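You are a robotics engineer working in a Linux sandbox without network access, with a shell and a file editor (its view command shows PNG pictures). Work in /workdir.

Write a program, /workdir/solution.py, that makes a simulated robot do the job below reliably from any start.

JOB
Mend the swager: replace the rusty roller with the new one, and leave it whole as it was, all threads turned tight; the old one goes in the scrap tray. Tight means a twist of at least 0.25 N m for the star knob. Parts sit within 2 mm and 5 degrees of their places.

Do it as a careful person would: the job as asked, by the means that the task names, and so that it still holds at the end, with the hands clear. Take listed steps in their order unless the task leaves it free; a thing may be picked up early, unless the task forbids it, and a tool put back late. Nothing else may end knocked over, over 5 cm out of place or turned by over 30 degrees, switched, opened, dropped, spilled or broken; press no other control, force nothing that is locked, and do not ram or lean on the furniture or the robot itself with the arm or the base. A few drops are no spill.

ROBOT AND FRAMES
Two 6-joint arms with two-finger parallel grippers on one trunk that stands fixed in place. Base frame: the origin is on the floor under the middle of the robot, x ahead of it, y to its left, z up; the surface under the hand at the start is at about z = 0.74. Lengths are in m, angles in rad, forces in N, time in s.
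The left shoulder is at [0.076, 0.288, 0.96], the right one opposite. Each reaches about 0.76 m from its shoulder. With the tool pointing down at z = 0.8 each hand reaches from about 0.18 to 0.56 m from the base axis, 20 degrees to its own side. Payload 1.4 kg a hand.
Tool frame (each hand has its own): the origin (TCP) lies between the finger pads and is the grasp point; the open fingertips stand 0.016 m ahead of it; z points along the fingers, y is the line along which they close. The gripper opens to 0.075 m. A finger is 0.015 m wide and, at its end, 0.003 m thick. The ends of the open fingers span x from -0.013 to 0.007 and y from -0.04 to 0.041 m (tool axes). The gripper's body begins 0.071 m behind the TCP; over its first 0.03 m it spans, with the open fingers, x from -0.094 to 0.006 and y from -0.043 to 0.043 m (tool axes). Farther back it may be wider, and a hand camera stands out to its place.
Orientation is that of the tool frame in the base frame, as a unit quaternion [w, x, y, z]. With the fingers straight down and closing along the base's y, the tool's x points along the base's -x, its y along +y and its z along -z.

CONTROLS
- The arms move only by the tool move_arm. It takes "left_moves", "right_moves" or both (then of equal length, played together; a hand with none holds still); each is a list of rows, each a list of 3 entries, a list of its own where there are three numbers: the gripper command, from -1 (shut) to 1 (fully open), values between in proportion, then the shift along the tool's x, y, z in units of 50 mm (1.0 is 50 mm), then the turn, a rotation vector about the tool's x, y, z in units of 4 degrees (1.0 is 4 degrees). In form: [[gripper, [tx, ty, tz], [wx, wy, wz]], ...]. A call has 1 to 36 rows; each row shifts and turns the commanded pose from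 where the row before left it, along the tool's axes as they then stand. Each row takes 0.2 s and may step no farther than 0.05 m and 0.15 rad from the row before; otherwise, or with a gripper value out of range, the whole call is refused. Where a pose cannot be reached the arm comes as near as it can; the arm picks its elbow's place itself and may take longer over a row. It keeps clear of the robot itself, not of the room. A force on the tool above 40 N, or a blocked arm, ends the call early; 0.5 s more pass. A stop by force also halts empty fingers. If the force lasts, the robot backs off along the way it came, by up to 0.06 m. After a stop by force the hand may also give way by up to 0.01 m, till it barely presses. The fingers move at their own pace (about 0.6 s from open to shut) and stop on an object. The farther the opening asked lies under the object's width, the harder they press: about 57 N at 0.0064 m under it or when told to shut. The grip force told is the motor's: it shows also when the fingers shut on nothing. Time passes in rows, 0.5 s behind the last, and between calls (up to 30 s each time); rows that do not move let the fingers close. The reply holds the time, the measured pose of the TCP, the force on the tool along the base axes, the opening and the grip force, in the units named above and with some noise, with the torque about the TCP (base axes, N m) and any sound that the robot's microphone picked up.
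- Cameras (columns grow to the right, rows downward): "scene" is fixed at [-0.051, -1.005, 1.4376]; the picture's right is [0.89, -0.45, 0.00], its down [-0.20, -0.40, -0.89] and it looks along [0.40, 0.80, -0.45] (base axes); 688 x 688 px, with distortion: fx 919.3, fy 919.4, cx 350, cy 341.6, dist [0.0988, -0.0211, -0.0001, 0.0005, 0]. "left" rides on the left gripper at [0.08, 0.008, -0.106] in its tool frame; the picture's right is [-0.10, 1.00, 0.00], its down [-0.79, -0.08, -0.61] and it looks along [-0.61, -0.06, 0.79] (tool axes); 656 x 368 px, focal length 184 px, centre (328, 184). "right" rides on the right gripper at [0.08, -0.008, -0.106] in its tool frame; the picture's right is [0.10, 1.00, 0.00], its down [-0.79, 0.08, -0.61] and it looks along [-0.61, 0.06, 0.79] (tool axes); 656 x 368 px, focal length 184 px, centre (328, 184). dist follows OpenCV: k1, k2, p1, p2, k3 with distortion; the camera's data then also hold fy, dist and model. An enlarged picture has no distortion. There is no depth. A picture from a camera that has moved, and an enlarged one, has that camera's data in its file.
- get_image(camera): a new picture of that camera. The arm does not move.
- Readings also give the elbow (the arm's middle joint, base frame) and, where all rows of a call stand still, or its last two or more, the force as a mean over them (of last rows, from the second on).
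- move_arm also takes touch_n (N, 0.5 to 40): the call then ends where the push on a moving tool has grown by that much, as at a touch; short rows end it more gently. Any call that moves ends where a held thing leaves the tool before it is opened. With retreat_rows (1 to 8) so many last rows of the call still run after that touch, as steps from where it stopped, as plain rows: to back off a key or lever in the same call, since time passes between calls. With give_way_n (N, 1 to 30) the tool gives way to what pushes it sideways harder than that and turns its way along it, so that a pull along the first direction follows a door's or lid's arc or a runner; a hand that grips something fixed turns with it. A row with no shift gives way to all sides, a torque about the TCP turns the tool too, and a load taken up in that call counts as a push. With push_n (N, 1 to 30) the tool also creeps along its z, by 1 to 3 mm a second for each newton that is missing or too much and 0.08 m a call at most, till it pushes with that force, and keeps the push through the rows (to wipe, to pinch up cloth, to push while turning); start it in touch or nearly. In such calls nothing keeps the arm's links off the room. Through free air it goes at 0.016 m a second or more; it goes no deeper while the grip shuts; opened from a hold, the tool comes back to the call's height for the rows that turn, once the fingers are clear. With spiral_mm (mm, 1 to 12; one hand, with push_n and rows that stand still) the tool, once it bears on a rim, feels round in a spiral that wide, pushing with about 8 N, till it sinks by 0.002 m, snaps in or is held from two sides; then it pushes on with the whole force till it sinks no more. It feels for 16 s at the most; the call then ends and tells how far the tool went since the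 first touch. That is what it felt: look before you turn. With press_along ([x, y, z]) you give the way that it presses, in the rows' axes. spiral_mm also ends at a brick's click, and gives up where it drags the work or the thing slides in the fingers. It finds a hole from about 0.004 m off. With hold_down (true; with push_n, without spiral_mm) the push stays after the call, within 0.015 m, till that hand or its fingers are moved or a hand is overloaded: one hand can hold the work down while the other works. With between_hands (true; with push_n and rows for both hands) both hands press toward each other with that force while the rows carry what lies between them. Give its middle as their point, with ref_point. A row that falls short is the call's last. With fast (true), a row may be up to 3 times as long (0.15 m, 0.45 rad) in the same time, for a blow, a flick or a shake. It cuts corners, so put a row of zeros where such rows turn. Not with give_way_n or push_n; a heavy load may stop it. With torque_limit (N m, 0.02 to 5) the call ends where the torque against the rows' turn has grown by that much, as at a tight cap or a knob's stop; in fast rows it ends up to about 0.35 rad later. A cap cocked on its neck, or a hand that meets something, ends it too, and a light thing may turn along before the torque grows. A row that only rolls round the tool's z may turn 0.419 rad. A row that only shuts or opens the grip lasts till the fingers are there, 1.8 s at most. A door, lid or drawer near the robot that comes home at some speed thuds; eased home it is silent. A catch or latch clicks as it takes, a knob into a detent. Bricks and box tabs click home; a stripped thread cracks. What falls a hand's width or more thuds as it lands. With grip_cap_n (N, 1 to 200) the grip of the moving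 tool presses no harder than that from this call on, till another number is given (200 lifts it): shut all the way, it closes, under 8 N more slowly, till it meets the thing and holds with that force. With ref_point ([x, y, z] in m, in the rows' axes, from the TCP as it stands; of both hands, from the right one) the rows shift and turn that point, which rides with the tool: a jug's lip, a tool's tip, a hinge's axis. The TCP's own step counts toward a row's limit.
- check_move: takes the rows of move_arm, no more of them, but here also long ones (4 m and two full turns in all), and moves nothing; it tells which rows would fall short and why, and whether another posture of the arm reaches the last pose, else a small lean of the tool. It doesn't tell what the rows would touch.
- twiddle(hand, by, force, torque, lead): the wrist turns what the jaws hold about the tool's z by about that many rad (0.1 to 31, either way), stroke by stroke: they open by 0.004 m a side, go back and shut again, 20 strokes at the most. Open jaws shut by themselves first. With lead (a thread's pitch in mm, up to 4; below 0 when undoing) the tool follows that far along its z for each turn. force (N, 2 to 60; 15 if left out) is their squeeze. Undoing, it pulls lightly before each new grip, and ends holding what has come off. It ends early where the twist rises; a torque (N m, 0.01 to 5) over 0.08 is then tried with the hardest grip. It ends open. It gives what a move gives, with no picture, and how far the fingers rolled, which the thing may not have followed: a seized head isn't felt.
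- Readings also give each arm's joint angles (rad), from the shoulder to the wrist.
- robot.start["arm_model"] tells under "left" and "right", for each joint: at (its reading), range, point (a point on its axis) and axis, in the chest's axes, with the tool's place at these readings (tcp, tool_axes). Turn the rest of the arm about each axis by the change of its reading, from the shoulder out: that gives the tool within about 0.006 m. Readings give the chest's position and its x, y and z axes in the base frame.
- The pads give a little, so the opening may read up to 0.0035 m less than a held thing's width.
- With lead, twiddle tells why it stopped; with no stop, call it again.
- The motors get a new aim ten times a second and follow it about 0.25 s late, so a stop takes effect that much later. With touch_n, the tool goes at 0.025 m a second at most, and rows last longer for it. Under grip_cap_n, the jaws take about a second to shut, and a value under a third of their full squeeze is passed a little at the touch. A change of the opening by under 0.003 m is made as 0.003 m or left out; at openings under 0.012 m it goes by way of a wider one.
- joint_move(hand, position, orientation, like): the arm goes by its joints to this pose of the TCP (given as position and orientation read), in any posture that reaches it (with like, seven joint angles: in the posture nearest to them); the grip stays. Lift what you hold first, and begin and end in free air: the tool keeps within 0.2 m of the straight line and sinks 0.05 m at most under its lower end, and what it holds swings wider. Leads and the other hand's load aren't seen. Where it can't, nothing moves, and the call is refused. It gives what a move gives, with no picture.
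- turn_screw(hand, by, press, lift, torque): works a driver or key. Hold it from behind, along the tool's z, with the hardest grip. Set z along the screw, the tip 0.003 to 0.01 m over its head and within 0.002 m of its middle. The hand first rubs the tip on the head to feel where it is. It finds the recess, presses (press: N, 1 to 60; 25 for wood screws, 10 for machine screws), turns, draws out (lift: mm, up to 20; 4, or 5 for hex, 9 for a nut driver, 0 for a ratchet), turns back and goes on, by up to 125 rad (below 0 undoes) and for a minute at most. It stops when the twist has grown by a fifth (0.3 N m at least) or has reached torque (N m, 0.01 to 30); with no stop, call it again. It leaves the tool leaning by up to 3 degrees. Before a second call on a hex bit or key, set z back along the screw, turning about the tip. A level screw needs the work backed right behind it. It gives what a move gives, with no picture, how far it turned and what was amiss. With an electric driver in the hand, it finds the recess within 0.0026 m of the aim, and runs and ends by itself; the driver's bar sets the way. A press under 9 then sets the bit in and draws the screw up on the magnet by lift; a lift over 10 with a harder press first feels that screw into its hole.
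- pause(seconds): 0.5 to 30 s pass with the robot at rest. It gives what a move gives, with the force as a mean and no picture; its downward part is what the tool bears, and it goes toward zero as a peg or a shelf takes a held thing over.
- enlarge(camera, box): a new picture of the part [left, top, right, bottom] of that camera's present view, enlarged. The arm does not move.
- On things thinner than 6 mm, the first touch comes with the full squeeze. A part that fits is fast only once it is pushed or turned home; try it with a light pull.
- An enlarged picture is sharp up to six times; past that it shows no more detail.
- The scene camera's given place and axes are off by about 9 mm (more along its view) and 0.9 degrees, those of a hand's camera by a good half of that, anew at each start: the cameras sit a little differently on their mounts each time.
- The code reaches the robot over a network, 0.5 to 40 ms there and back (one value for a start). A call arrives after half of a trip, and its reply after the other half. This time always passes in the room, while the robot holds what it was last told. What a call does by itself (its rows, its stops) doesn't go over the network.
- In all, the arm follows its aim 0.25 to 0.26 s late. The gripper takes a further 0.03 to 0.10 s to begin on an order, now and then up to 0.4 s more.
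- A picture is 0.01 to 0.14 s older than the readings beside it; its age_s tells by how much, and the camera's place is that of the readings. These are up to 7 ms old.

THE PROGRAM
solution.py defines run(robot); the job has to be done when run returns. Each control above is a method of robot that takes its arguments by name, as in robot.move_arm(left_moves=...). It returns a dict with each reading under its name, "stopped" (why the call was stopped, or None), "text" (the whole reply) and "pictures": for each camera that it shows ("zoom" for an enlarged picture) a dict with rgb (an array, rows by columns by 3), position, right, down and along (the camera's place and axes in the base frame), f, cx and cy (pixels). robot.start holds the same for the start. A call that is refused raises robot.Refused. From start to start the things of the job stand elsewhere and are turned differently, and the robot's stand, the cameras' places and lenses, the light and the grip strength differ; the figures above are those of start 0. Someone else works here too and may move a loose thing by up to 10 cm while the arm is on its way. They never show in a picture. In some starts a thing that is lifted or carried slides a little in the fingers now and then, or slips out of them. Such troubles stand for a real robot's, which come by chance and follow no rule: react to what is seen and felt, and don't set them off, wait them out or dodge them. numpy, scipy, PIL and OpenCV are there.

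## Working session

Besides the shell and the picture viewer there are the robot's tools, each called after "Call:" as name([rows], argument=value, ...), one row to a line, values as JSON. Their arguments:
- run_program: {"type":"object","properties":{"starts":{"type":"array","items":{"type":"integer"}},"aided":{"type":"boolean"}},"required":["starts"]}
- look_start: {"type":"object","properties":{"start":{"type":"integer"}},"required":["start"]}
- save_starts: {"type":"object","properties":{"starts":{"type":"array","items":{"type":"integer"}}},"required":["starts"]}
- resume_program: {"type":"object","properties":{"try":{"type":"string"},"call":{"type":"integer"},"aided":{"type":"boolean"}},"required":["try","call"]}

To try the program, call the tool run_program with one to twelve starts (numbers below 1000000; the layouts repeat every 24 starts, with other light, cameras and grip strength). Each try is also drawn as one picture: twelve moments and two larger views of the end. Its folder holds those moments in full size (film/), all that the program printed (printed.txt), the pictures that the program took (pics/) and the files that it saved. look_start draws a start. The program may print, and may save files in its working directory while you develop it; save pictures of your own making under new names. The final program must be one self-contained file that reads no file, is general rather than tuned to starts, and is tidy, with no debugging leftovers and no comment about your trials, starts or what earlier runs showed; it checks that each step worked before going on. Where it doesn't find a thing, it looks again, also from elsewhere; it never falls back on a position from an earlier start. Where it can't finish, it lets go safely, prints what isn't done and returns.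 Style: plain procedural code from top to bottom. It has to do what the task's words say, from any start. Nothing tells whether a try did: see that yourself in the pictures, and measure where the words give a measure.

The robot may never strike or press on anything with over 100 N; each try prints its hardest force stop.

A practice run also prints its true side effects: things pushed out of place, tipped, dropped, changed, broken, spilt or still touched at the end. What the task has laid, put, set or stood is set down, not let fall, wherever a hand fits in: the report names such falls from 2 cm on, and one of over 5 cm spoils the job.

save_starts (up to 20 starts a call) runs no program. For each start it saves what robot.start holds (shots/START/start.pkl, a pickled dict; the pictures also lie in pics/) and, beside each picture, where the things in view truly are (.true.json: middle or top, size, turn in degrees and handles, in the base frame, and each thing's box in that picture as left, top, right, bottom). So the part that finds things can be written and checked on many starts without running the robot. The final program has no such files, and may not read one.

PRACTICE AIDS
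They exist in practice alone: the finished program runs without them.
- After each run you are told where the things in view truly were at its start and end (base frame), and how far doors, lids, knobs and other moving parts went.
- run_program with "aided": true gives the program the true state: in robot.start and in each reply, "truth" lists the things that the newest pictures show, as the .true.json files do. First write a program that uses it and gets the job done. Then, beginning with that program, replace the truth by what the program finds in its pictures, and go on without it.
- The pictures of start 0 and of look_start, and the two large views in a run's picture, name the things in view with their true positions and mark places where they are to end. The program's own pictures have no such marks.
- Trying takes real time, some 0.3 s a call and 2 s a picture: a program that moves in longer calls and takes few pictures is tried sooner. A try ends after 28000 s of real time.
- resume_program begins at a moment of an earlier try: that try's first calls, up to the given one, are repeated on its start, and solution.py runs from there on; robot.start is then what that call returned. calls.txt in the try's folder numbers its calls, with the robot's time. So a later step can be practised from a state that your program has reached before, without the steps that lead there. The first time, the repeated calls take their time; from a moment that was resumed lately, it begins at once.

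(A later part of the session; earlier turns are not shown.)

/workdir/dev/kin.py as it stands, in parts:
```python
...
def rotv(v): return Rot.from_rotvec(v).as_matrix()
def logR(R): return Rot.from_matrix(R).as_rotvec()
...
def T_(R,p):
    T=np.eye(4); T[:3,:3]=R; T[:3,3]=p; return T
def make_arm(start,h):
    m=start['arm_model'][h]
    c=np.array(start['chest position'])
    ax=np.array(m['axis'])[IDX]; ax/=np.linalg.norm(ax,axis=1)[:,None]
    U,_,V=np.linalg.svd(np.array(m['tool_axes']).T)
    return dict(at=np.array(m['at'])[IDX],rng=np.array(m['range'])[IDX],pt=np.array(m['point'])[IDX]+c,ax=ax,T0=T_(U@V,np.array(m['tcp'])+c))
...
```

View /tmp/a.png

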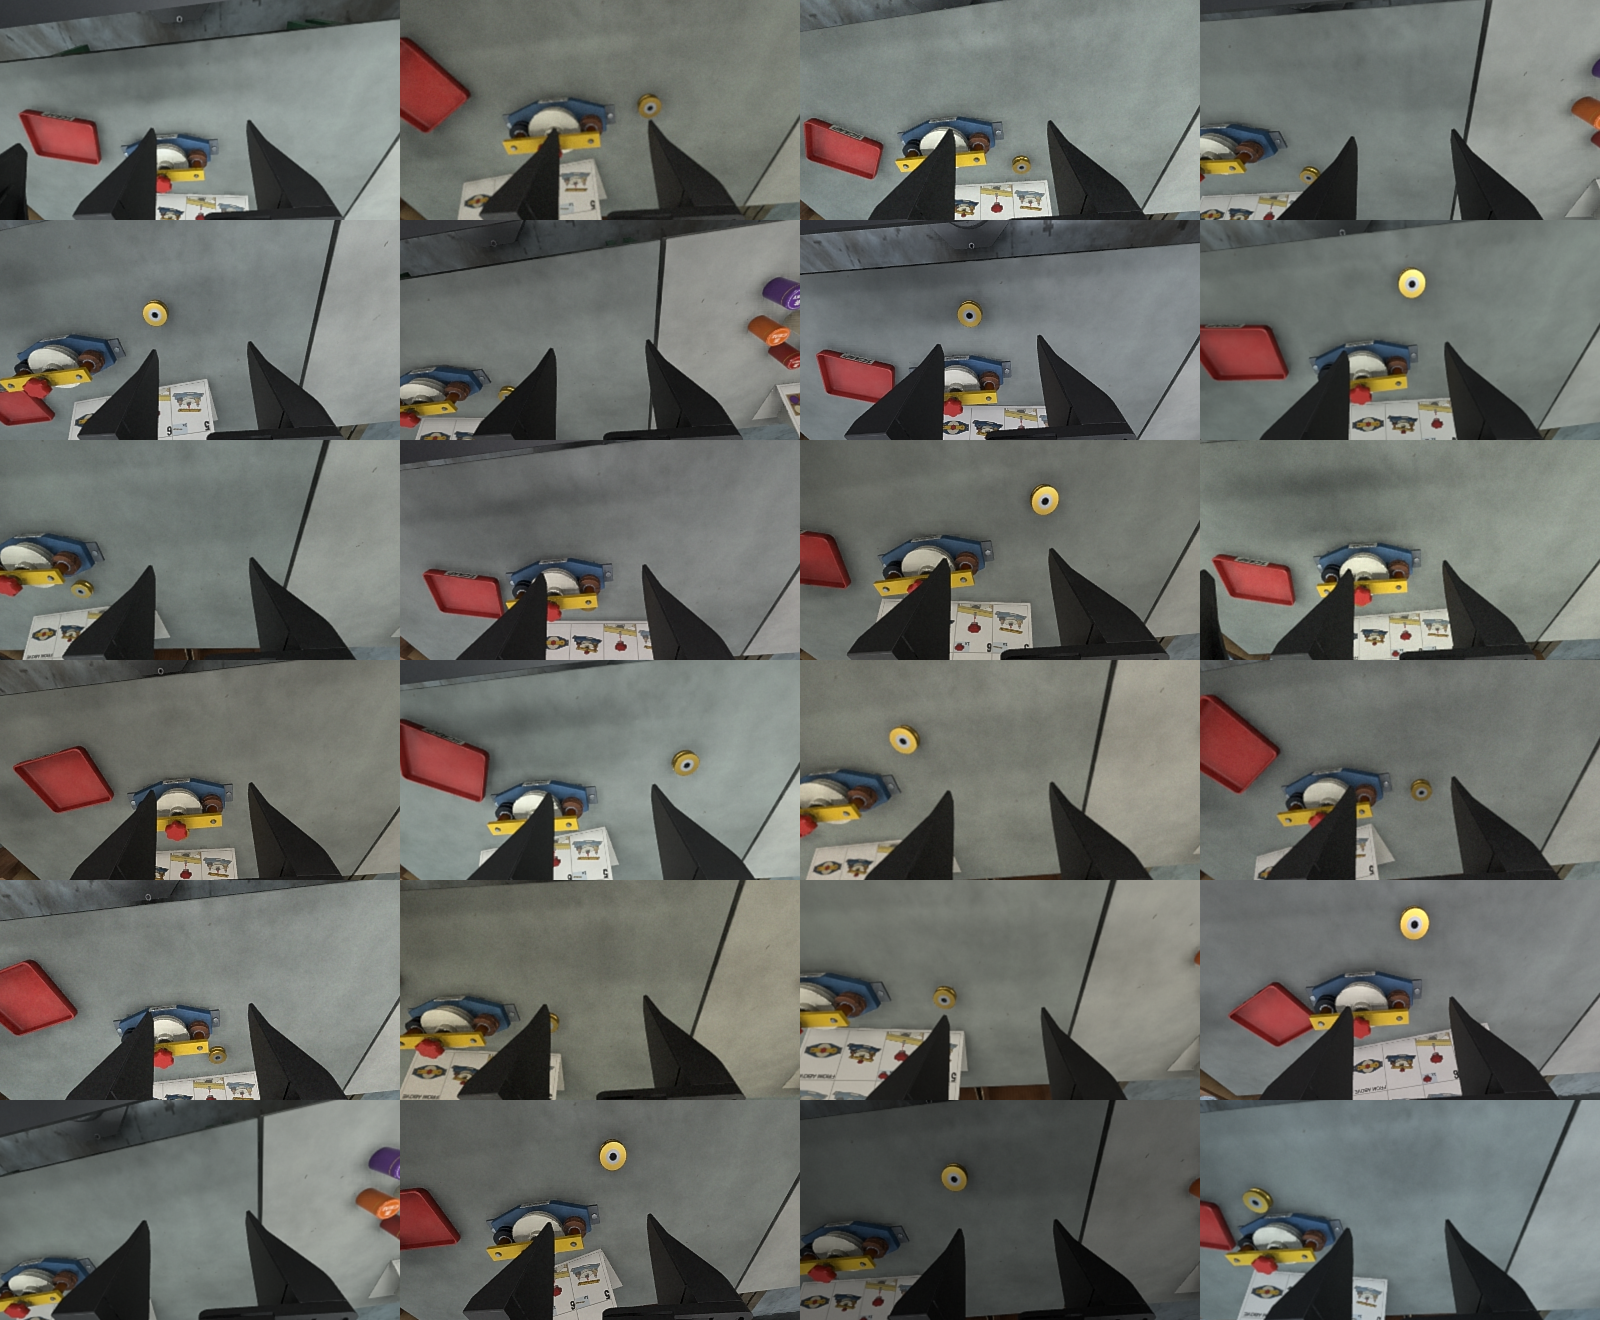

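```bash
cd /workdir; cat > dev/v0.py <<'E'
# offline geometry fitting tools
import numpy as np, cv2, pickle
from scipy.spatial import ConvexHull
from scipy.ndimage import map_coordinates
from kin import *
np.set_printoptions(precision=3,suppress=True,linewidth=200)
COL=['grey','blue','yellow','red','rust','white','black']
GREY,BLUE,YELLOW,RED,RUST,WHITE,BLACK=range(7)
def solid(v,colour):
    v=np.asarray(v,float); h=ConvexHull(v)
    f=np.repeat(np.arange(len(h.simplices)),3); k=np.tile(np.arange(3),len(h.simplices)); g=h.neighbors[f,k]
    n=h.equations[:,:3]
    keep=(f<g)&((n[f]*n[g]).sum(1)<0.99999)
    f,k,g=f[keep],k[keep],g[keep]
    e=np.c_[h.simplices[f,(k+1)%3],h.simplices[f,(k+2)%3]]
    pl=np.unique(h.equations.round(7),axis=0)
    c=(v.max(0)+v.min(0))/2
    return dict(v=v,e=e,f1=h.equations[f],f2=h.equations[g],planes=pl,colour=colour,c=c,r=np.linalg.norm(v-c,axis=1).max())
def lathe(prof,x=0,y=0,n=40):
    a=np.arange(n)*2*np.pi/n; k=1+0.66*(1-np.cos(np.pi/n))
    return np.vstack([np.c_[x+r*k*np.cos(a),y+r*k*np.sin(a),np.full(n,z)] for r,z in prof])/1000
def prism(poly,z0,z1):
    return np.array([[x,y,z] for z in (z0,z1) for x,y in poly])/1000
def rect(x0,x1,y0,y1): return [(x0,y0),(x1,y0),(x1,y1),(x0,y1)]
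def campose(p): 
    U,_,V=np.linalg.svd(np.c_[p['right'],p['down'],p['along']]); return T_(U@V,p['position'])
def inv(T): return T_(T[:3,:3].T,-T[:3,:3].T@T[:3,3])
def app(T,P): return P@T[:3,:3].T+T[:3,3]
def proj(p,P): return P[...,:2]/P[...,2:]*p['f']+[p['cx']-.5,p['cy']-.5]
def rays(p,uv): return np.c_[(uv-[p['cx']-.5,p['cy']-.5])/p['f'],np.ones(len(uv))]
def cast(items,R):
    depth=np.full(len(R),np.inf); who=np.full(len(R),-1); n2=(R*R).sum(1)
    for i,(s,T) in enumerate(items):
        c=app(T,s['c']); m=np.nonzero(c@c-(R@c)**2/n2<s['r']**2)[0]
        if not len(m): continue
        N=s['planes'][:,:3]@T[:3,:3].T; d=N@T[:3,3]-s['planes'][:,3]
        k=R[m]@N.T; t=d/np.where(np.abs(k)<1e-12,1e-12,k)
        near=np.where(k<0,t,-np.inf).max(1); far=np.where(k>=0,t,np.inf).min(1)
        hit=(near<far)&(near>0)&(near<depth[m]); depth[m[hit]]=near[hit]; who[m[hit]]=i
    return depth,who
def outline(p,items,gap=5,side=2.0):
    H,W=p['rgb'].shape[:2]; out=[]
    for i,(s,T) in enumerate(items):
        eye=np.r_[inv(T)[:3,3],1]; a=s['f1']@eye>0; b=s['f2']@eye>0
        e=s['e'][a!=b]; V=app(T,s['v']); e=e[(V[e,2]>0.02).all(1)]
        if not len(e): continue
        A,B=V[e[:,0]],V[e[:,1]]; ua,ub=proj(p,A),proj(p,B); L=np.linalg.norm(ub-ua,axis=1)
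        cum=np.r_[0,np.cumsum(L)]; at=np.arange(gap/2,cum[-1],gap); k=np.searchsorted(cum,at)-1; t=(at-cum[k])/L[k]
        t=t*A[k,2]/(t*A[k,2]+(1-t)*B[k,2])
        P=A[k]+t[:,None]*(B[k]-A[k]); uv=proj(p,P); d=(ub-ua)[k]/L[k,None]; n=np.c_[d[:,1],-d[:,0]]
        c=app(T,s['v'].mean(0)); m=np.cross(A[k],B[k]); n=m[:,:2]/np.linalg.norm(m[:,:2],axis=1)[:,None]*-np.sign(m@c)[:,None]
        ok=(uv>4).all(1)&(uv<[W-5,H-5]).all(1)
        out.append(np.c_[np.full(len(k),i),e[k],t,P,uv,n][ok])
    o=np.vstack(out); i=o[:,0].astype(int); uv=o[:,7:9]; n=o[:,9:11]
    di,wi=cast(items,rays(p,uv-0.4*n)); do,wo=cast(items,rays(p,uv+side*n))
    col=np.array([s['colour'] for s,T in items]+[GREY])
    ok=(wi==i)&(do>o[:,6]-0.004)&(col[wi]!=col[wo])
    return dict(i=i[ok],a=o[ok,1].astype(int),b=o[ok,2].astype(int),t=o[ok,3],P=o[ok,4:7],uv=uv[ok],n=n[ok],cin=col[wi][ok],cout=col[wo][ok],back=wo[ok])
def white_ref(rgb):
    x=rgb.reshape(-1,3)[::7].astype(float); m=x.max(1); s=(m-x.min(1))/(m+1)
    return np.median(x[(s<0.2)&(m>45)],axis=0)
def sig(x): return 1/(1+np.exp(-np.clip(x,-30,30)))
def classes(rgb,ref):
    x=cv2.GaussianBlur(rgb.astype(np.float32),(0,0),0.8)/ref.astype(np.float32)+0.04
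    r,g,b=x[...,0],x[...,1],x[...,2]; v=x.max(2)
    rg=np.log(r/g); gb=np.log(g/b); rb=rg+gb
    blue=sig((-rb-0.28)/0.07)*sig((v-0.22)/0.04)
    warm=sig((rb-0.35)/0.08)*sig((v-0.17)/0.03)
    hue=rg/np.maximum(rb,0.05)
    yellow=warm*sig((0.33-hue)/0.05); red=warm*sig((hue-0.85)/0.05); rust=np.maximum(warm-yellow-red,0)
    rest=np.clip(1-blue-warm,0,1)
    black=rest*sig((0.42-v)/0.05); w=sig((v-1.15)/0.08)
    grey=(rest-black)*(1-0.85*w); white=(rest-black)*(0.3+0.7*w)
    return np.stack([grey,blue,yellow,red,rust,white,black],-1)
def search(p,o,reach):
    d=np.arange(-reach-4,reach+4.1,1.0); uv=o['uv'][:,None]+d[None,:,None]*o['n'][:,None]
    X=uv[...,0].astype(np.float32); Y=uv[...,1].astype(np.float32)
    prof=cv2.remap(p['smooth'],X,Y,cv2.INTER_CUBIC,borderMode=cv2.BORDER_REPLICATE)
    xi=np.clip(np.rint(X).astype(int),0,p['rgb'].shape[1]-1); yi=np.clip(np.rint(Y).astype(int),0,p['rgb'].shape[0]-1)
    pin=p['cls'][yi,xi,o['cin'][:,None]]; pin_o=p['cls'][yi,xi,o['cout'][:,None]]
    g=np.linalg.norm(prof[:,2:]-prof[:,:-2],axis=2)[:,2:-2]   # centred on d[3:-3]
    K=len(d)-8; sl=lambda A,k:A[:,4+k:4+k+K]
    ins=(sl(pin,-2)+sl(pin,-3))/2; outs=(sl(pin,2)+sl(pin,3))/2; oth=(sl(pin_o,2)+sl(pin_o,3))/2
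    gm=g[:,1:-1]; peak=(gm>=g[:,:-2])&(gm>g[:,2:])
    sc=peak*np.clip(ins-outs+0.1,0,1)*(0.4+0.6*oth)*gm/(gm+0.15)
    k=(sc*np.exp(-0.5*(d[4:-4]/(0.8*reach))**2)).argmax(1); j=np.arange(len(k))
    a,b,c=g[j,k],g[j,k+1],g[j,k+2]
    off=d[4+k]+np.clip(0.5*(a-c)/np.minimum(a-2*b+c,-1e-6),-.5,.5)
    return off,sc[j,k]
def prep(p,ref=None):
    if ref is None: ref=white_ref(p['rgb'])
    p['cls']=classes(p['rgb'],ref); p['smooth']=cv2.GaussianBlur(p['rgb'].astype(np.float32)/ref.astype(np.float32),(0,0),0.8); return p
def twist(x,c):
    R=rotv(x[3:]); return T_(R,c-R@c+x[:3])
def jac(p,P,n,c):
    g=p['f']/P[:,2:]*np.c_[n,-(n*P[:,:2]).sum(1)/P[:,2]]
    return np.c_[g,np.cross(P-c,g)]
def coarse(p,sol,T):
    H,W=p['rgb'].shape[:2]; st=6; pad=20
    u,v=np.meshgrid(np.arange(W//st)*st+st/2,np.arange(H//st)*st+st/2)
    _,w=cast([(s,T) for s in sol],rays(p,np.c_[u.ravel(),v.ravel()])); col=np.array([s['colour'] for s in sol]+[GREY])[w].reshape(u.shape)
    cl=cv2.resize(p['cls'][:H//st*st,:W//st*st],(W//st,H//st),interpolation=cv2.INTER_AREA); sc=0
    for c in (BLUE,YELLOW,RUST):
        sc=sc+cv2.matchTemplate(cv2.copyMakeBorder(cl[...,c].copy(),pad,pad,pad,pad,cv2.BORDER_CONSTANT),(col==c).astype(np.float32),cv2.TM_CCORR)
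    iy,ix=np.unravel_index(sc.argmax(),sc.shape); du,dv=(ix-pad)*st,(iy-pad)*st
    c=app(T,np.array([0,0,0.06])); c2=c+np.r_[du,dv,0]/p['f']*c[2]
    w=np.cross(c,c2)/np.linalg.norm(c)/np.linalg.norm(c2)
    return T_(rotv(w),[0,0,0])@T
def fitcam(p,sol,T,reaches=(20,14,10,6,4,3,3),use=None):
    for reach in reaches:
        o=outline(p,[(s,T) for s in sol]); off,w=search(p,o,reach)
        if use is not None: w=w*use[o['i']]
        c=app(T,np.array([0,0,0.06])); J=jac(p,o['P'],o['n'],c); x=np.zeros(6)
        for it in range(6):
            r=off-J@x; ww=w/(1+(r/(reach*(0.5 if it<2 else 0.2)))**2)
            x=np.linalg.solve(J.T@(J*ww[:,None])+np.diag(1/np.array([.01]*3+[.05]*3)**2),J.T@(ww*off))
        T=twist(x,c)@T
    return T,o,off-J@x,w
def draw(p,o,r=None,w=None,k=2):
    im=cv2.resize(p['rgb'],None,fx=k,fy=k,interpolation=cv2.INTER_CUBIC)
    im=np.clip(im*(120/np.median(im)),0,255).astype(np.uint8)
    for j,uv in enumerate(o['uv']):
        c=(0,255,0) if r is None or (w[j]>0.1 and abs(r[j])<1) else ((255,0,255) if w[j]>0.1 else (0,255,255))
        cv2.circle(im,tuple(np.rint(((uv+.5)*k-.5)*8).astype(int)),8,c,-1,cv2.LINE_AA,3)
    return im
E
cat > dev/geo.py <<'E'
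from v0 import *
G=dict(bx0=52,by0=32,bx1=50,by1=45,bx2=30,by2=108,bz=30,bb=1.0,rr=26,rz0=40,rz1=64,rc=1.0,brg=13.5,cr=12,cz=97,dr=56,dz1=69,dz0=66,dr2=51,hr=18,hz=83,sr=16,
   barx=16,bary=96,barz0=97.5,barz1=107.5,py=78,pr=6,ptz=114,ptr=3.2,pcz=108,kr=11,kz=119,labx=53,laby=30,labz0=6,labz1=26,bossr=16)
def model(g):
    S=[]; A=lambda n,v,c:S.append((n,v,c))
    q=[(g['bx0'],g['by0']),(g['bx2'],g['by2'])]
    def poly(b): 
        qq=[(q[0][0]-b,q[0][1]-b*.15),(q[1][0]-b*.75,q[1][1]-b)]
        return [(sx*x,sy*y) for sx in (1,-1) for sy in (1,-1) for x,y in qq]
    A('base',np.vstack([prism(poly(0),g['bb'],g['bz']-g['bb']),prism(poly(g['bb']),0,g['bz'])]),BLUE)
    A('label',prism(rect(-g['labx'],-40,-g['laby'],g['laby']),g['labz0'],g['labz1']),WHITE)
    for s,c in ((1,RUST),(-1,BLACK)):
        y=s*g['py']; r=g['rr']; k=g['rc']
        A('roller',lathe([(r-k,g['rz0']),(r,g['rz0']+k),(r,g['rz1']-k),(r-k,g['rz1'])],0,y),c)
        A('brg',lathe([(g['brg'],g['rz1']-1),(g['brg'],g['rz1']+.05)],0,y),GREY)
        A('collar',lathe([(g['cr'],g['rz1']),(g['cr'],g['cz'])],0,y),RUST)
        A('post',lathe([(g['pr'],30),(g['pr'],g['pcz']),(g['ptr'],g['ptz'])],0,y),GREY)
    A('disc',lathe([(g['dr2'],40),(g['dr2'],g['dz0'])]),WHITE)
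    A('disc',lathe([(g['dr'],g['dz0']),(g['dr'],g['dz1'])]),WHITE)
    A('hub',lathe([(g['hr'],g['dz1']),(g['hr'],g['hz'])]),WHITE)
    A('spacer',lathe([(g['sr'],g['hz']),(g['sr'],g['cz'])]),BLACK)
    A('bar',prism(rect(-g['barx'],g['barx'],-g['bary'],g['bary']),g['barz0'],g['barz1']),YELLOW)
    A('khub',lathe([(g['kr'],g['barz1']),(g['kr'],g['kz'])]),GREY)
    A('knob',lathe([(22.5,g['kz']),(22.5,133),(20,136)]),RED)
    return S
if __name__=='__main__':
    from PIL import Image
    M=model(G); sol=[solid(v,c) for n,v,c in M]; use=np.array([n in('bar','disc','roller','collar','spacer') for n,v,c in M])*1.
    ims=[];res=[]
    for run in ('005_start11','005_start5'):
        D=pickle.load(open(f'../runs/{run}/log.pkl','rb'))
        for l in D['log']:
            if l['tag']=='finger': continue
            p=prep(dict(l['zoom']),white_ref(l['full']['rgb'])); T0=inv(campose(p))@T_(np.eye(3),D['S'])
            T=coarse(p,sol,T0); T,o,r,w=fitcam(p,sol,T,use=use)
            E=inv(T)@T0
            print(l['cam'],(inv(T)[:3,3]-inv(T0)[:3,3])*1000,np.degrees(logR(E[:3,:3])),len(r),np.mean((w>.1)&(np.abs(r)<1)).round(2))
            ims.append(draw(p,o,r,w)); res.append((run,l,T))
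    pickle.dump([(a,T) for a,l,T in res],open('/tmp/cams.pkl','wb'))
    Image.fromarray(np.vstack([np.hstack([ims[0][300:1036,:1312][:,200:1000],ims[3][:,100:1200]]),np.hstack([ims[4][:,300:1100],ims[7][:,100:1200]])])).save('/tmp/a.png')
E
cd dev; time python geo.py
```

```text
scene [-1.098  0.086 -1.921] [ 0.678 -0.277 -0.943] 679 0.43
left [-15.75   -4.759   3.577] [-0.03  -2.941  2.425] 546 0.56
left [-16.635  -5.66    2.923] [-0.088 -2.987  2.19 ] 521 0.56
left [-16.123  -6.962   0.086] [-0.969 -3.482  2.09 ] 586 0.51
left [-8.91   1.667  8.558] [ 0.521 -2.493  1.773] 370 0.53
left [-13.025  -0.035   6.789] [ 0.4   -2.63   1.992] 449 0.5
left [-14.564  -6.346   0.93 ] [ 0.062 -3.493  1.765] 588 0.51
left [-16.243  -5.185  -0.311] [-0.91  -3.334  2.831] 564 0.38
right [-6.688 -4.294  8.964] [-2.623  0.05  -0.883] 537 0.52
right [-7.155 -3.686  8.892] [-2.578  0.101 -0.598] 523 0.49
right [-8.506 -3.48   4.165] [-2.136 -0.246 -0.788] 629 0.49
right [-0.035 -8.281 11.07 ] [-2.633  0.064 -0.439] 410 0.58
right [-4.371 -7.145 11.295] [-2.322  0.378 -0.426] 458 0.43
right [-4.994 -0.61   7.866] [-2.284 -0.043 -0.493] 577 0.5
right [-9.969 -7.075  4.633] [-2.315 -0.434 -1.421] 586 0.34
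scene [-4.226  5.165 -6.847] [-0.289 -0.382  0.469] 738 0.44
left [-6.095  2.819  3.294] [ 0.801 -2.116 -1.221] 531 0.55
left [-6.89   1.999  3.091] [ 0.817 -2.129 -1.474] 521 0.57
left [-9.434  2.705  0.11 ] [ 0.774 -2.008 -1.375] 592 0.5
left [1.801 2.25  6.046] [ 0.242 -2.299 -1.632] 376 0.54
left [-2.874  5.281  5.128] [ 0.433 -2.08  -1.648] 448 0.5
left [-8.135  1.398  2.194] [ 0.232 -1.887 -1.669] 584 0.52
left [-8.057  5.138  0.186] [ 0.747 -2.615 -1.071] 562 0.35
right [ 2.73  -8.448  0.188] [-2.616  0.554  0.646] 544 0.52
right [ 2.523 -7.811 -0.102] [-2.658  0.586  0.839] 534 0.5
right [ -0.186 -10.673  -3.598] [-2.722  0.535  0.744] 654 0.46
right [ 7.844 -3.892 -1.026] [-1.412  0.944  0.974] 405 0.54
right [ 5.193 -7.142  0.732] [-1.712  0.899  1.113] 483 0.44
right [-0.472 -7.65  -0.355] [-2.454  0.719  0.833] 597 0.5
right [ 0.967 -9.559 -2.219] [-2.612  0.268  0.231] 603 0.36
real	0m5.986s
user	0m5.849s
sys	0m0.480s
```

View /tmp/a.png

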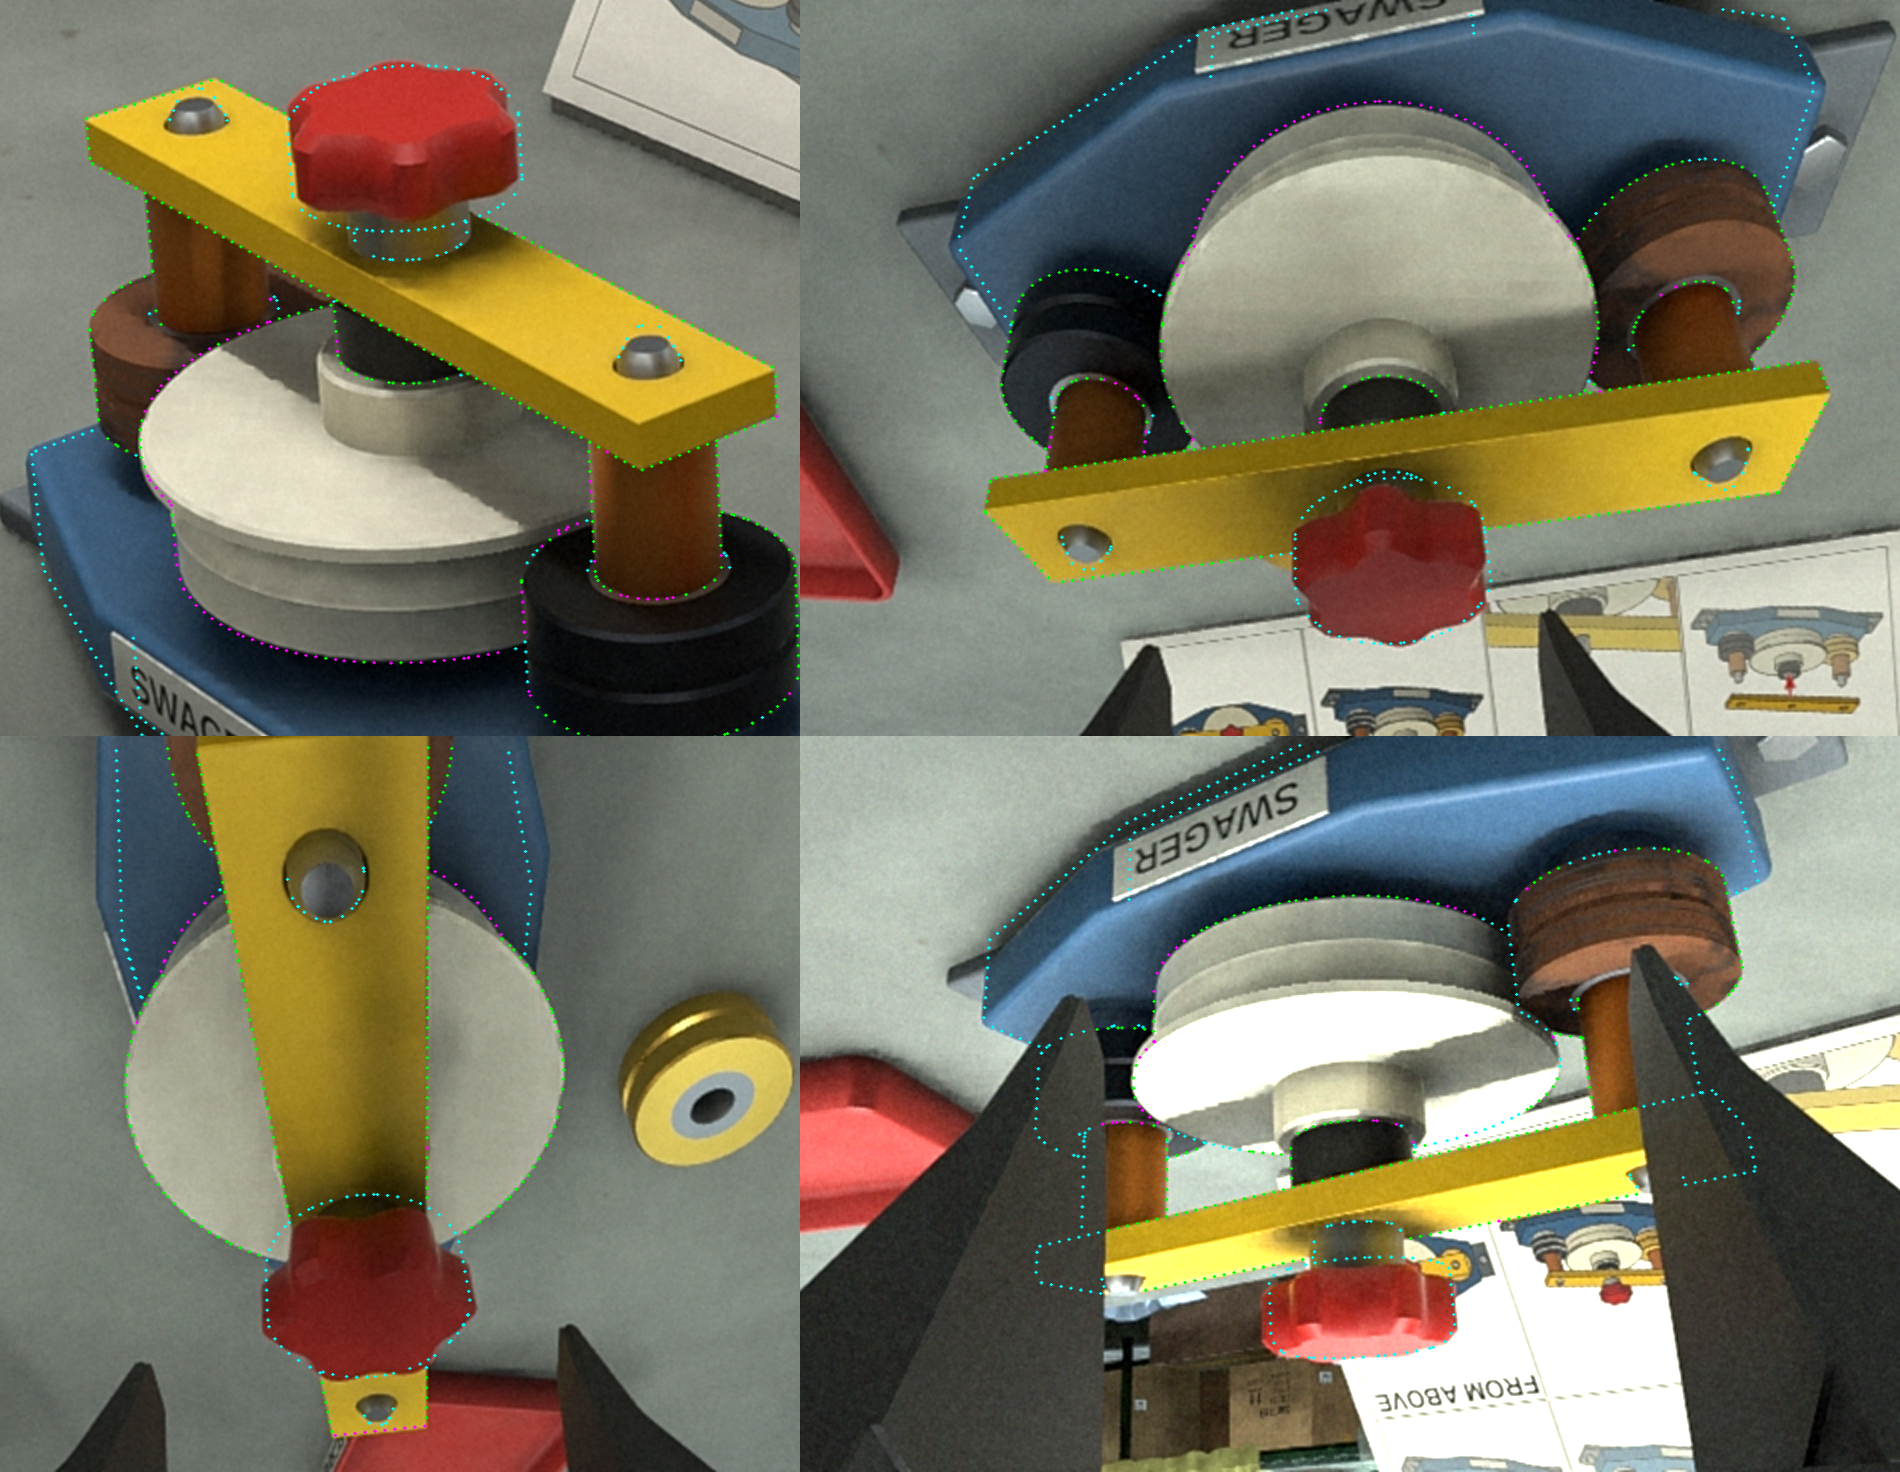

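```bash
cd /workdir/dev; cat > rect.py <<'E'
from geo import *
from PIL import Image
cams=pickle.load(open('/tmp/cams.pkl','rb'))
Ls=[l for run in ('005_start11','005_start5') for l in pickle.load(open(f'../runs/{run}/log.pkl','rb'))['log'] if l['tag']!='finger']
def rectify(k,z,key='zoom'):
    p=Ls[k][key]; T=cams[k][1]
    y,x=np.meshgrid(np.arange(140,-140,-0.3),np.arange(75,-75,-0.3))
    uv=proj(p,app(T,np.stack([x,y,np.full_like(x,z)],-1)/1000)).astype(np.float32)
    im=cv2.remap(p['rgb'],uv[...,0],uv[...,1],cv2.INTER_CUBIC)
    for g in range(-140,141,20):
        u=int((140-g)/.3); im[::4,min(u,im.shape[1]-1)]=255; cv2.putText(im,str(g),(u,12),0,.4,(255,255,0))
    for g in range(-60,61,20):
        v=int((75-g)/.3); im[v,::4]=255; cv2.putText(im,str(g),(0,v),0,.4,(255,255,0))
    return im
Image.fromarray(np.vstack([np.hstack([rectify(6,30),rectify(0,30)]),np.hstack([rectify(15,30),rectify(4,30,'full')])])).save('/tmp/a.png')
E
python rect.py
```

```text
(no output)
```

View /tmp/a.png

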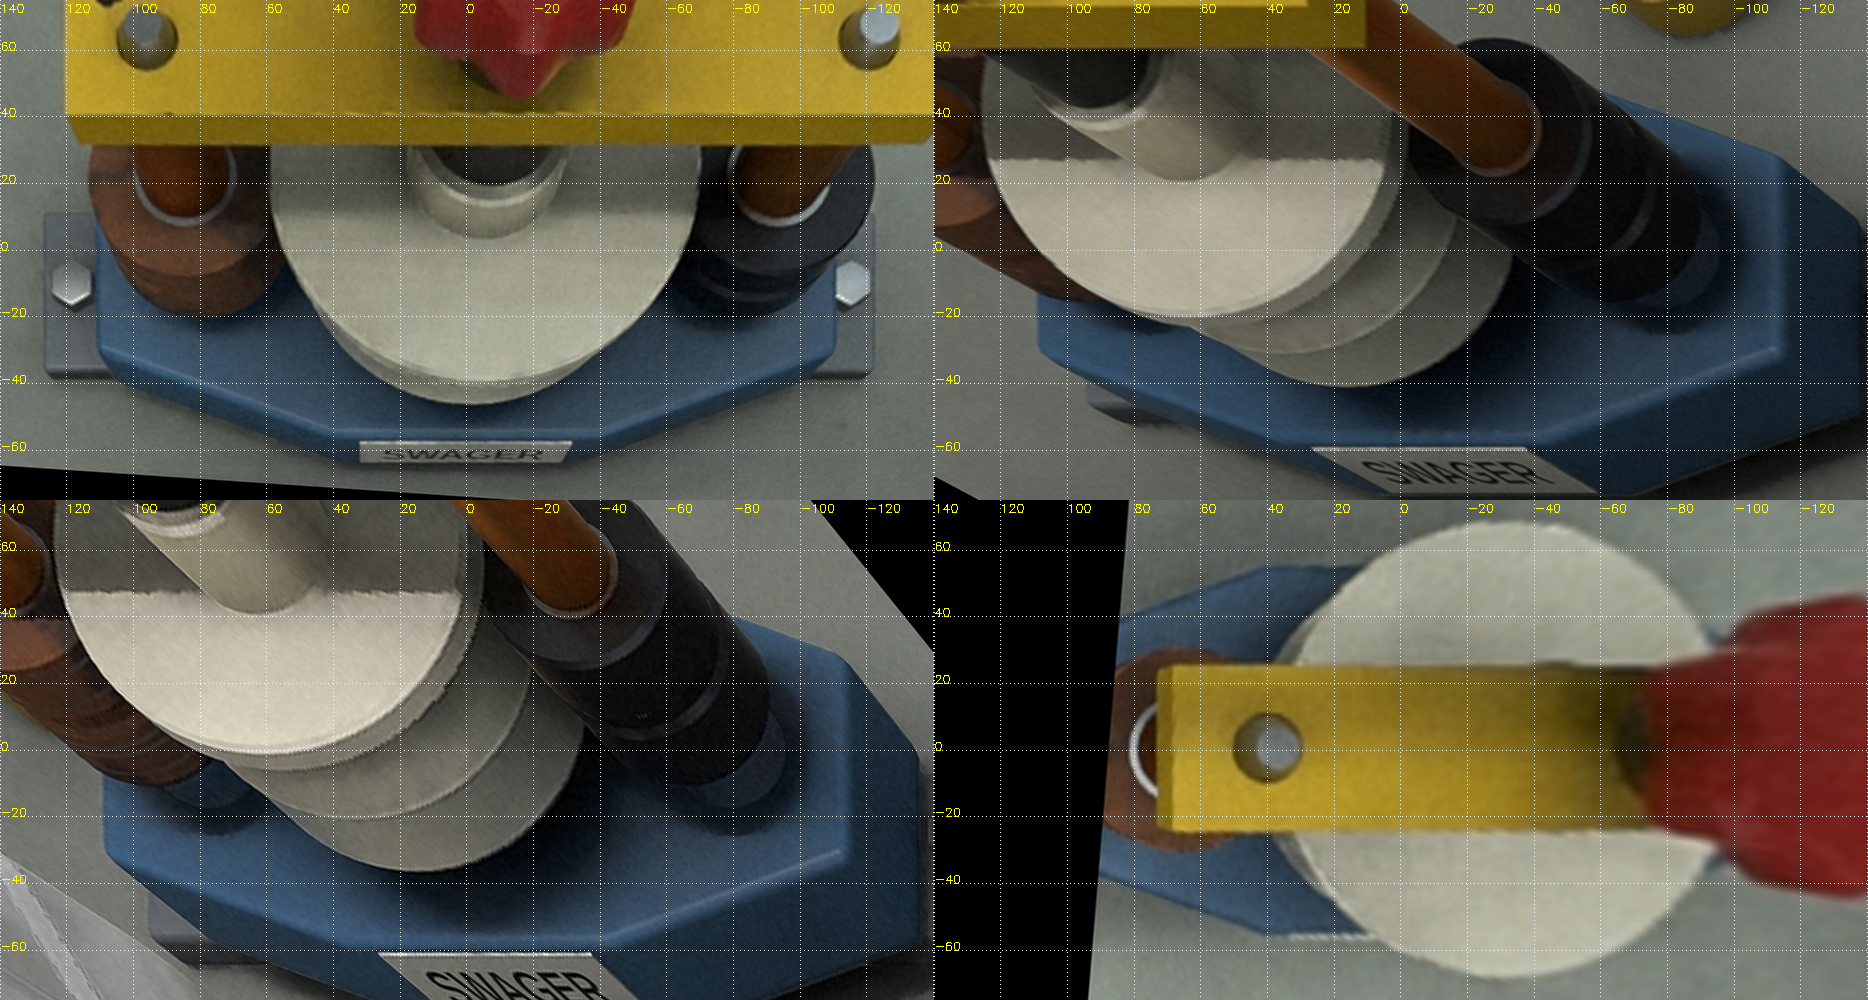

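```bash
cd /workdir/dev; cat > geo2.py <<'E'
from v0 import *
import sys,json
G=dict(bx0=55,by0=39,bx2=30,by2=112,bz=28,bb=1.5,bz0=0.,rr=26,rz0=40,rz1=64,rc=1.0,brg=14,cr=12,cz=97,dr=56,dz1=69,dz0=66,dr2=50,dzb=40,hr=18,hz=83,sr=16,
   barx=16,bary=96,barz0=97.5,barz1=107.5,py=78,pr=6,ptz=113,ptr=3.5,pcz=108,kr=11,kz=122,kz1=133.5,kz2=136,kR=24,kw=3,kv=19.5,kc=2,labx=55.5,laby=32,labz0=4,labz1=24,bossr=16)
def lobes(R,w,v,z):
    return [[sx*x,sy*y,z] for sx in (1,-1) for sy in (1,-1) for x,y in ((w,R-.4),(v*.5,v*.866),(.3,R))]
def model(g):
    S=[]; A=lambda n,v,c:S.append((n,v,c))
    q=[(g['bx0'],g['by0']),(g['bx2'],g['by2'])]
    def poly(b): 
        qq=[(q[0][0]-b,q[0][1]-b*.15),(q[1][0]-b*.75,q[1][1]-b)]
        return [(sx*x,sy*y) for sx in (1,-1) for sy in (1,-1) for x,y in qq]
    A('base',np.vstack([prism(poly(0),g['bz0']+g['bb'],g['bz']-g['bb']),prism(poly(g['bb']),g['bz0'],g['bz'])]),BLUE)
    A('label',prism(rect(-g['labx'],-50,-g['laby'],g['laby']),g['labz0'],g['labz1']),WHITE)
    for s,c in ((1,RUST),(-1,BLACK)):
        y=s*g['py']; r=g['rr']; k=g['rc']
        A('roller',lathe([(r-k,g['rz0']),(r,g['rz0']+k),(r,g['rz1']-k),(r-k,g['rz1'])],0,y),c)
        A('brg',lathe([(g['brg'],g['rz1']-1),(g['brg'],g['rz1']+.05)],0,y),GREY)
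        A('collar',lathe([(g['cr'],g['rz1']),(g['cr'],g['cz'])],0,y),RUST)
        A('post',lathe([(g['pr'],30),(g['pr'],g['pcz']),(g['ptr'],g['ptz'])],0,y),GREY)
    A('disc',lathe([(g['dr2'],g['dzb']),(g['dr2'],g['dz0'])]),WHITE)
    A('disc',lathe([(g['dr'],g['dz0']),(g['dr'],g['dz1'])]),WHITE)
    A('hub',lathe([(g['hr'],g['dz1']),(g['hr'],g['hz'])]),WHITE)
    A('spacer',lathe([(g['sr'],g['hz']),(g['sr'],g['cz'])]),BLACK)
    A('bar',prism(rect(-g['barx'],g['barx'],-g['bary'],g['bary']),g['barz0'],g['barz1']),YELLOW)
    A('khub',lathe([(g['kr'],g['barz1']),(g['kr'],g['kz'])]),GREY)
    v=np.array(lobes(g['kR'],g['kw'],g['kv'],g['kz'])+lobes(g['kR'],g['kw'],g['kv'],g['kz1'])+lobes(g['kR']-g['kc'],g['kw']*.9,g['kv']-g['kc'],g['kz2']))/1000
    for k in range(3): A('knob',v@rotv([0,0,np.pi/2+k*np.pi/3]).T,RED)
    return S
SG=dict(py=.01,bary=.01,rz0=.1,barx=.2)
def joint(G,model,pics,Ts,reaches,SG,sd=2.0):
    keys=list(G); G0=dict(G); nk=len(keys)
    for reach in reaches:
        M=model(G); sol=[solid(v,c) for n,v,c in M]; off0=np.cumsum([0]+[len(v) for n,v,c in M]); V=np.vstack([v for n,v,c in M])
        dV=np.stack([(np.vstack([v for n,v,c in model({**G,k:G[k]+.01})])-V)/.01 for k in keys],-1)
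        Js=[];offs=[];ws=[];cs=[];os_=[]
        for j,(p,T) in enumerate(zip(pics,Ts)):
            o=outline(p,[(s,T) for s in sol]+p.get('occ',[])); m=o['i']<len(sol); o={k:v[m] for k,v in o.items()}; off,w=search(p,o,reach); c=app(T,np.array([0,0,.06])); Jc=jac(p,o['P'],o['n'],c)
            t=o['t'][:,None,None]; dP=(1-t)*dV[off0[o['i']]+o['a']]+t*dV[off0[o['i']]+o['b']]
            J=np.zeros((len(off),nk+6*len(pics))); J[:,:nk]=np.einsum('ni,nik->nk',Jc[:,:3]@T[:3,:3],dP); J[:,nk+6*j:nk+6*j+6]=Jc
            Js.append(J);offs.append(off);ws.append(w);cs.append(c);os_.append(o)
        J=np.vstack(Js);off=np.concatenate(offs);w=np.concatenate(ws); x=np.zeros(J.shape[1])
        pr=1/np.r_[[SG.get(k,sd) for k in keys],np.tile([.01]*3+[.05]*3,len(pics))]**2; x0=np.r_[[G0[k]-G[k] for k in keys],np.zeros(6*len(pics))]
        for it in range(5):
            r=off-J@x; ww=w/(1+(r/(reach*(0.5 if it<2 else 0.2)))**2); H=J.T@(J*ww[:,None])+np.diag(pr)
            x=np.linalg.solve(H,J.T@(ww*off)+pr*x0)
        G={k:G[k]+x[i] for i,k in enumerate(keys)}; Ts=[twist(x[nk+6*j:nk+6*j+6],cs[j])@T for j,T in enumerate(Ts)]
        r=off-J@x; print(reach,np.mean((w>.1)&(np.abs(r)<1)).round(3),np.median(np.abs(r[w>.1])).round(3))
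    s=np.sqrt(np.diag(np.linalg.inv(H)))
    print(', '.join(f'{k}={G[k]:.2f}({s[i]:.2f})' for i,k in enumerate(keys)))
    sp=np.cumsum([len(o) for o in offs])[:-1]
    return G,Ts,os_,np.split(r,sp),np.split(w,sp)
if __name__=='__main__':
    from PIL import Image
    cams=pickle.load(open('/tmp/cams.pkl','rb'))
    Ls=[l for run in ('005_start11','005_start5') for l in pickle.load(open(f'../runs/{run}/log.pkl','rb'))['log'] if l['tag']!='finger']
    pics=[prep(dict(l['zoom'])) for l in Ls]
    G,Ts,os_,rs,ws=joint(G,model,pics,[T for a,T in cams],(8,6,4,3,3,2,2),SG)
    pickle.dump((G,Ts),open('/tmp/geo.pkl','wb'))
    ims=[draw(p,o,r,w) for p,o,r,w in zip(pics,os_,rs,ws)]
    Image.fromarray(np.vstack([np.hstack([ims[0][300:1036,:1312][:,200:1000],ims[3][:,100:1200]]),np.hstack([ims[19][:,300:1100],ims[25][:,100:1200]])])).save('/tmp/a.png')
E
time python geo2.py
```

```text
8 0.749 0.218
6 0.801 0.182
4 0.802 0.163
3 0.806 0.157
3 0.804 0.157
2 0.805 0.15
2 0.801 0.15
bx0=55.56(0.08), by0=40.54(0.21), bx2=29.59(0.07), by2=111.70(0.08), bz=29.79(0.36), bb=1.26(0.39), bz0=8.41(0.35), rr=25.91(0.04), rz0=39.94(0.10), rz1=64.66(0.19), rc=1.37(0.13), brg=13.52(0.05), cr=11.83(0.03), cz=97.00(2.00), dr=55.90(0.04), dz1=68.59(0.17), dz0=65.26(0.24), dr2=50.45(0.06), dzb=40.93(0.18), hr=18.27(1.92), hz=83.48(0.20), sr=15.63(0.09), barx=15.89(0.02), bary=96.00(0.01), barz0=98.08(0.16), barz1=107.61(0.16), py=78.00(0.01), pr=5.10(0.41), ptz=111.73(0.20), ptr=4.13(0.10), pcz=107.38(1.51), kr=11.82(0.15), kz=122.51(0.20), kz1=133.67(0.21), kz2=136.85(0.19), kR=23.74(0.05), kw=2.45(0.11), kv=19.34(0.10), kc=2.76(0.17), labx=56.83(0.09), laby=32.09(0.12), labz0=12.00(0.23), labz1=27.27(0.35), bossr=16.00(2.00)
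real	0m6.882s
user	0m7.951s
sys	0m0.648s
```

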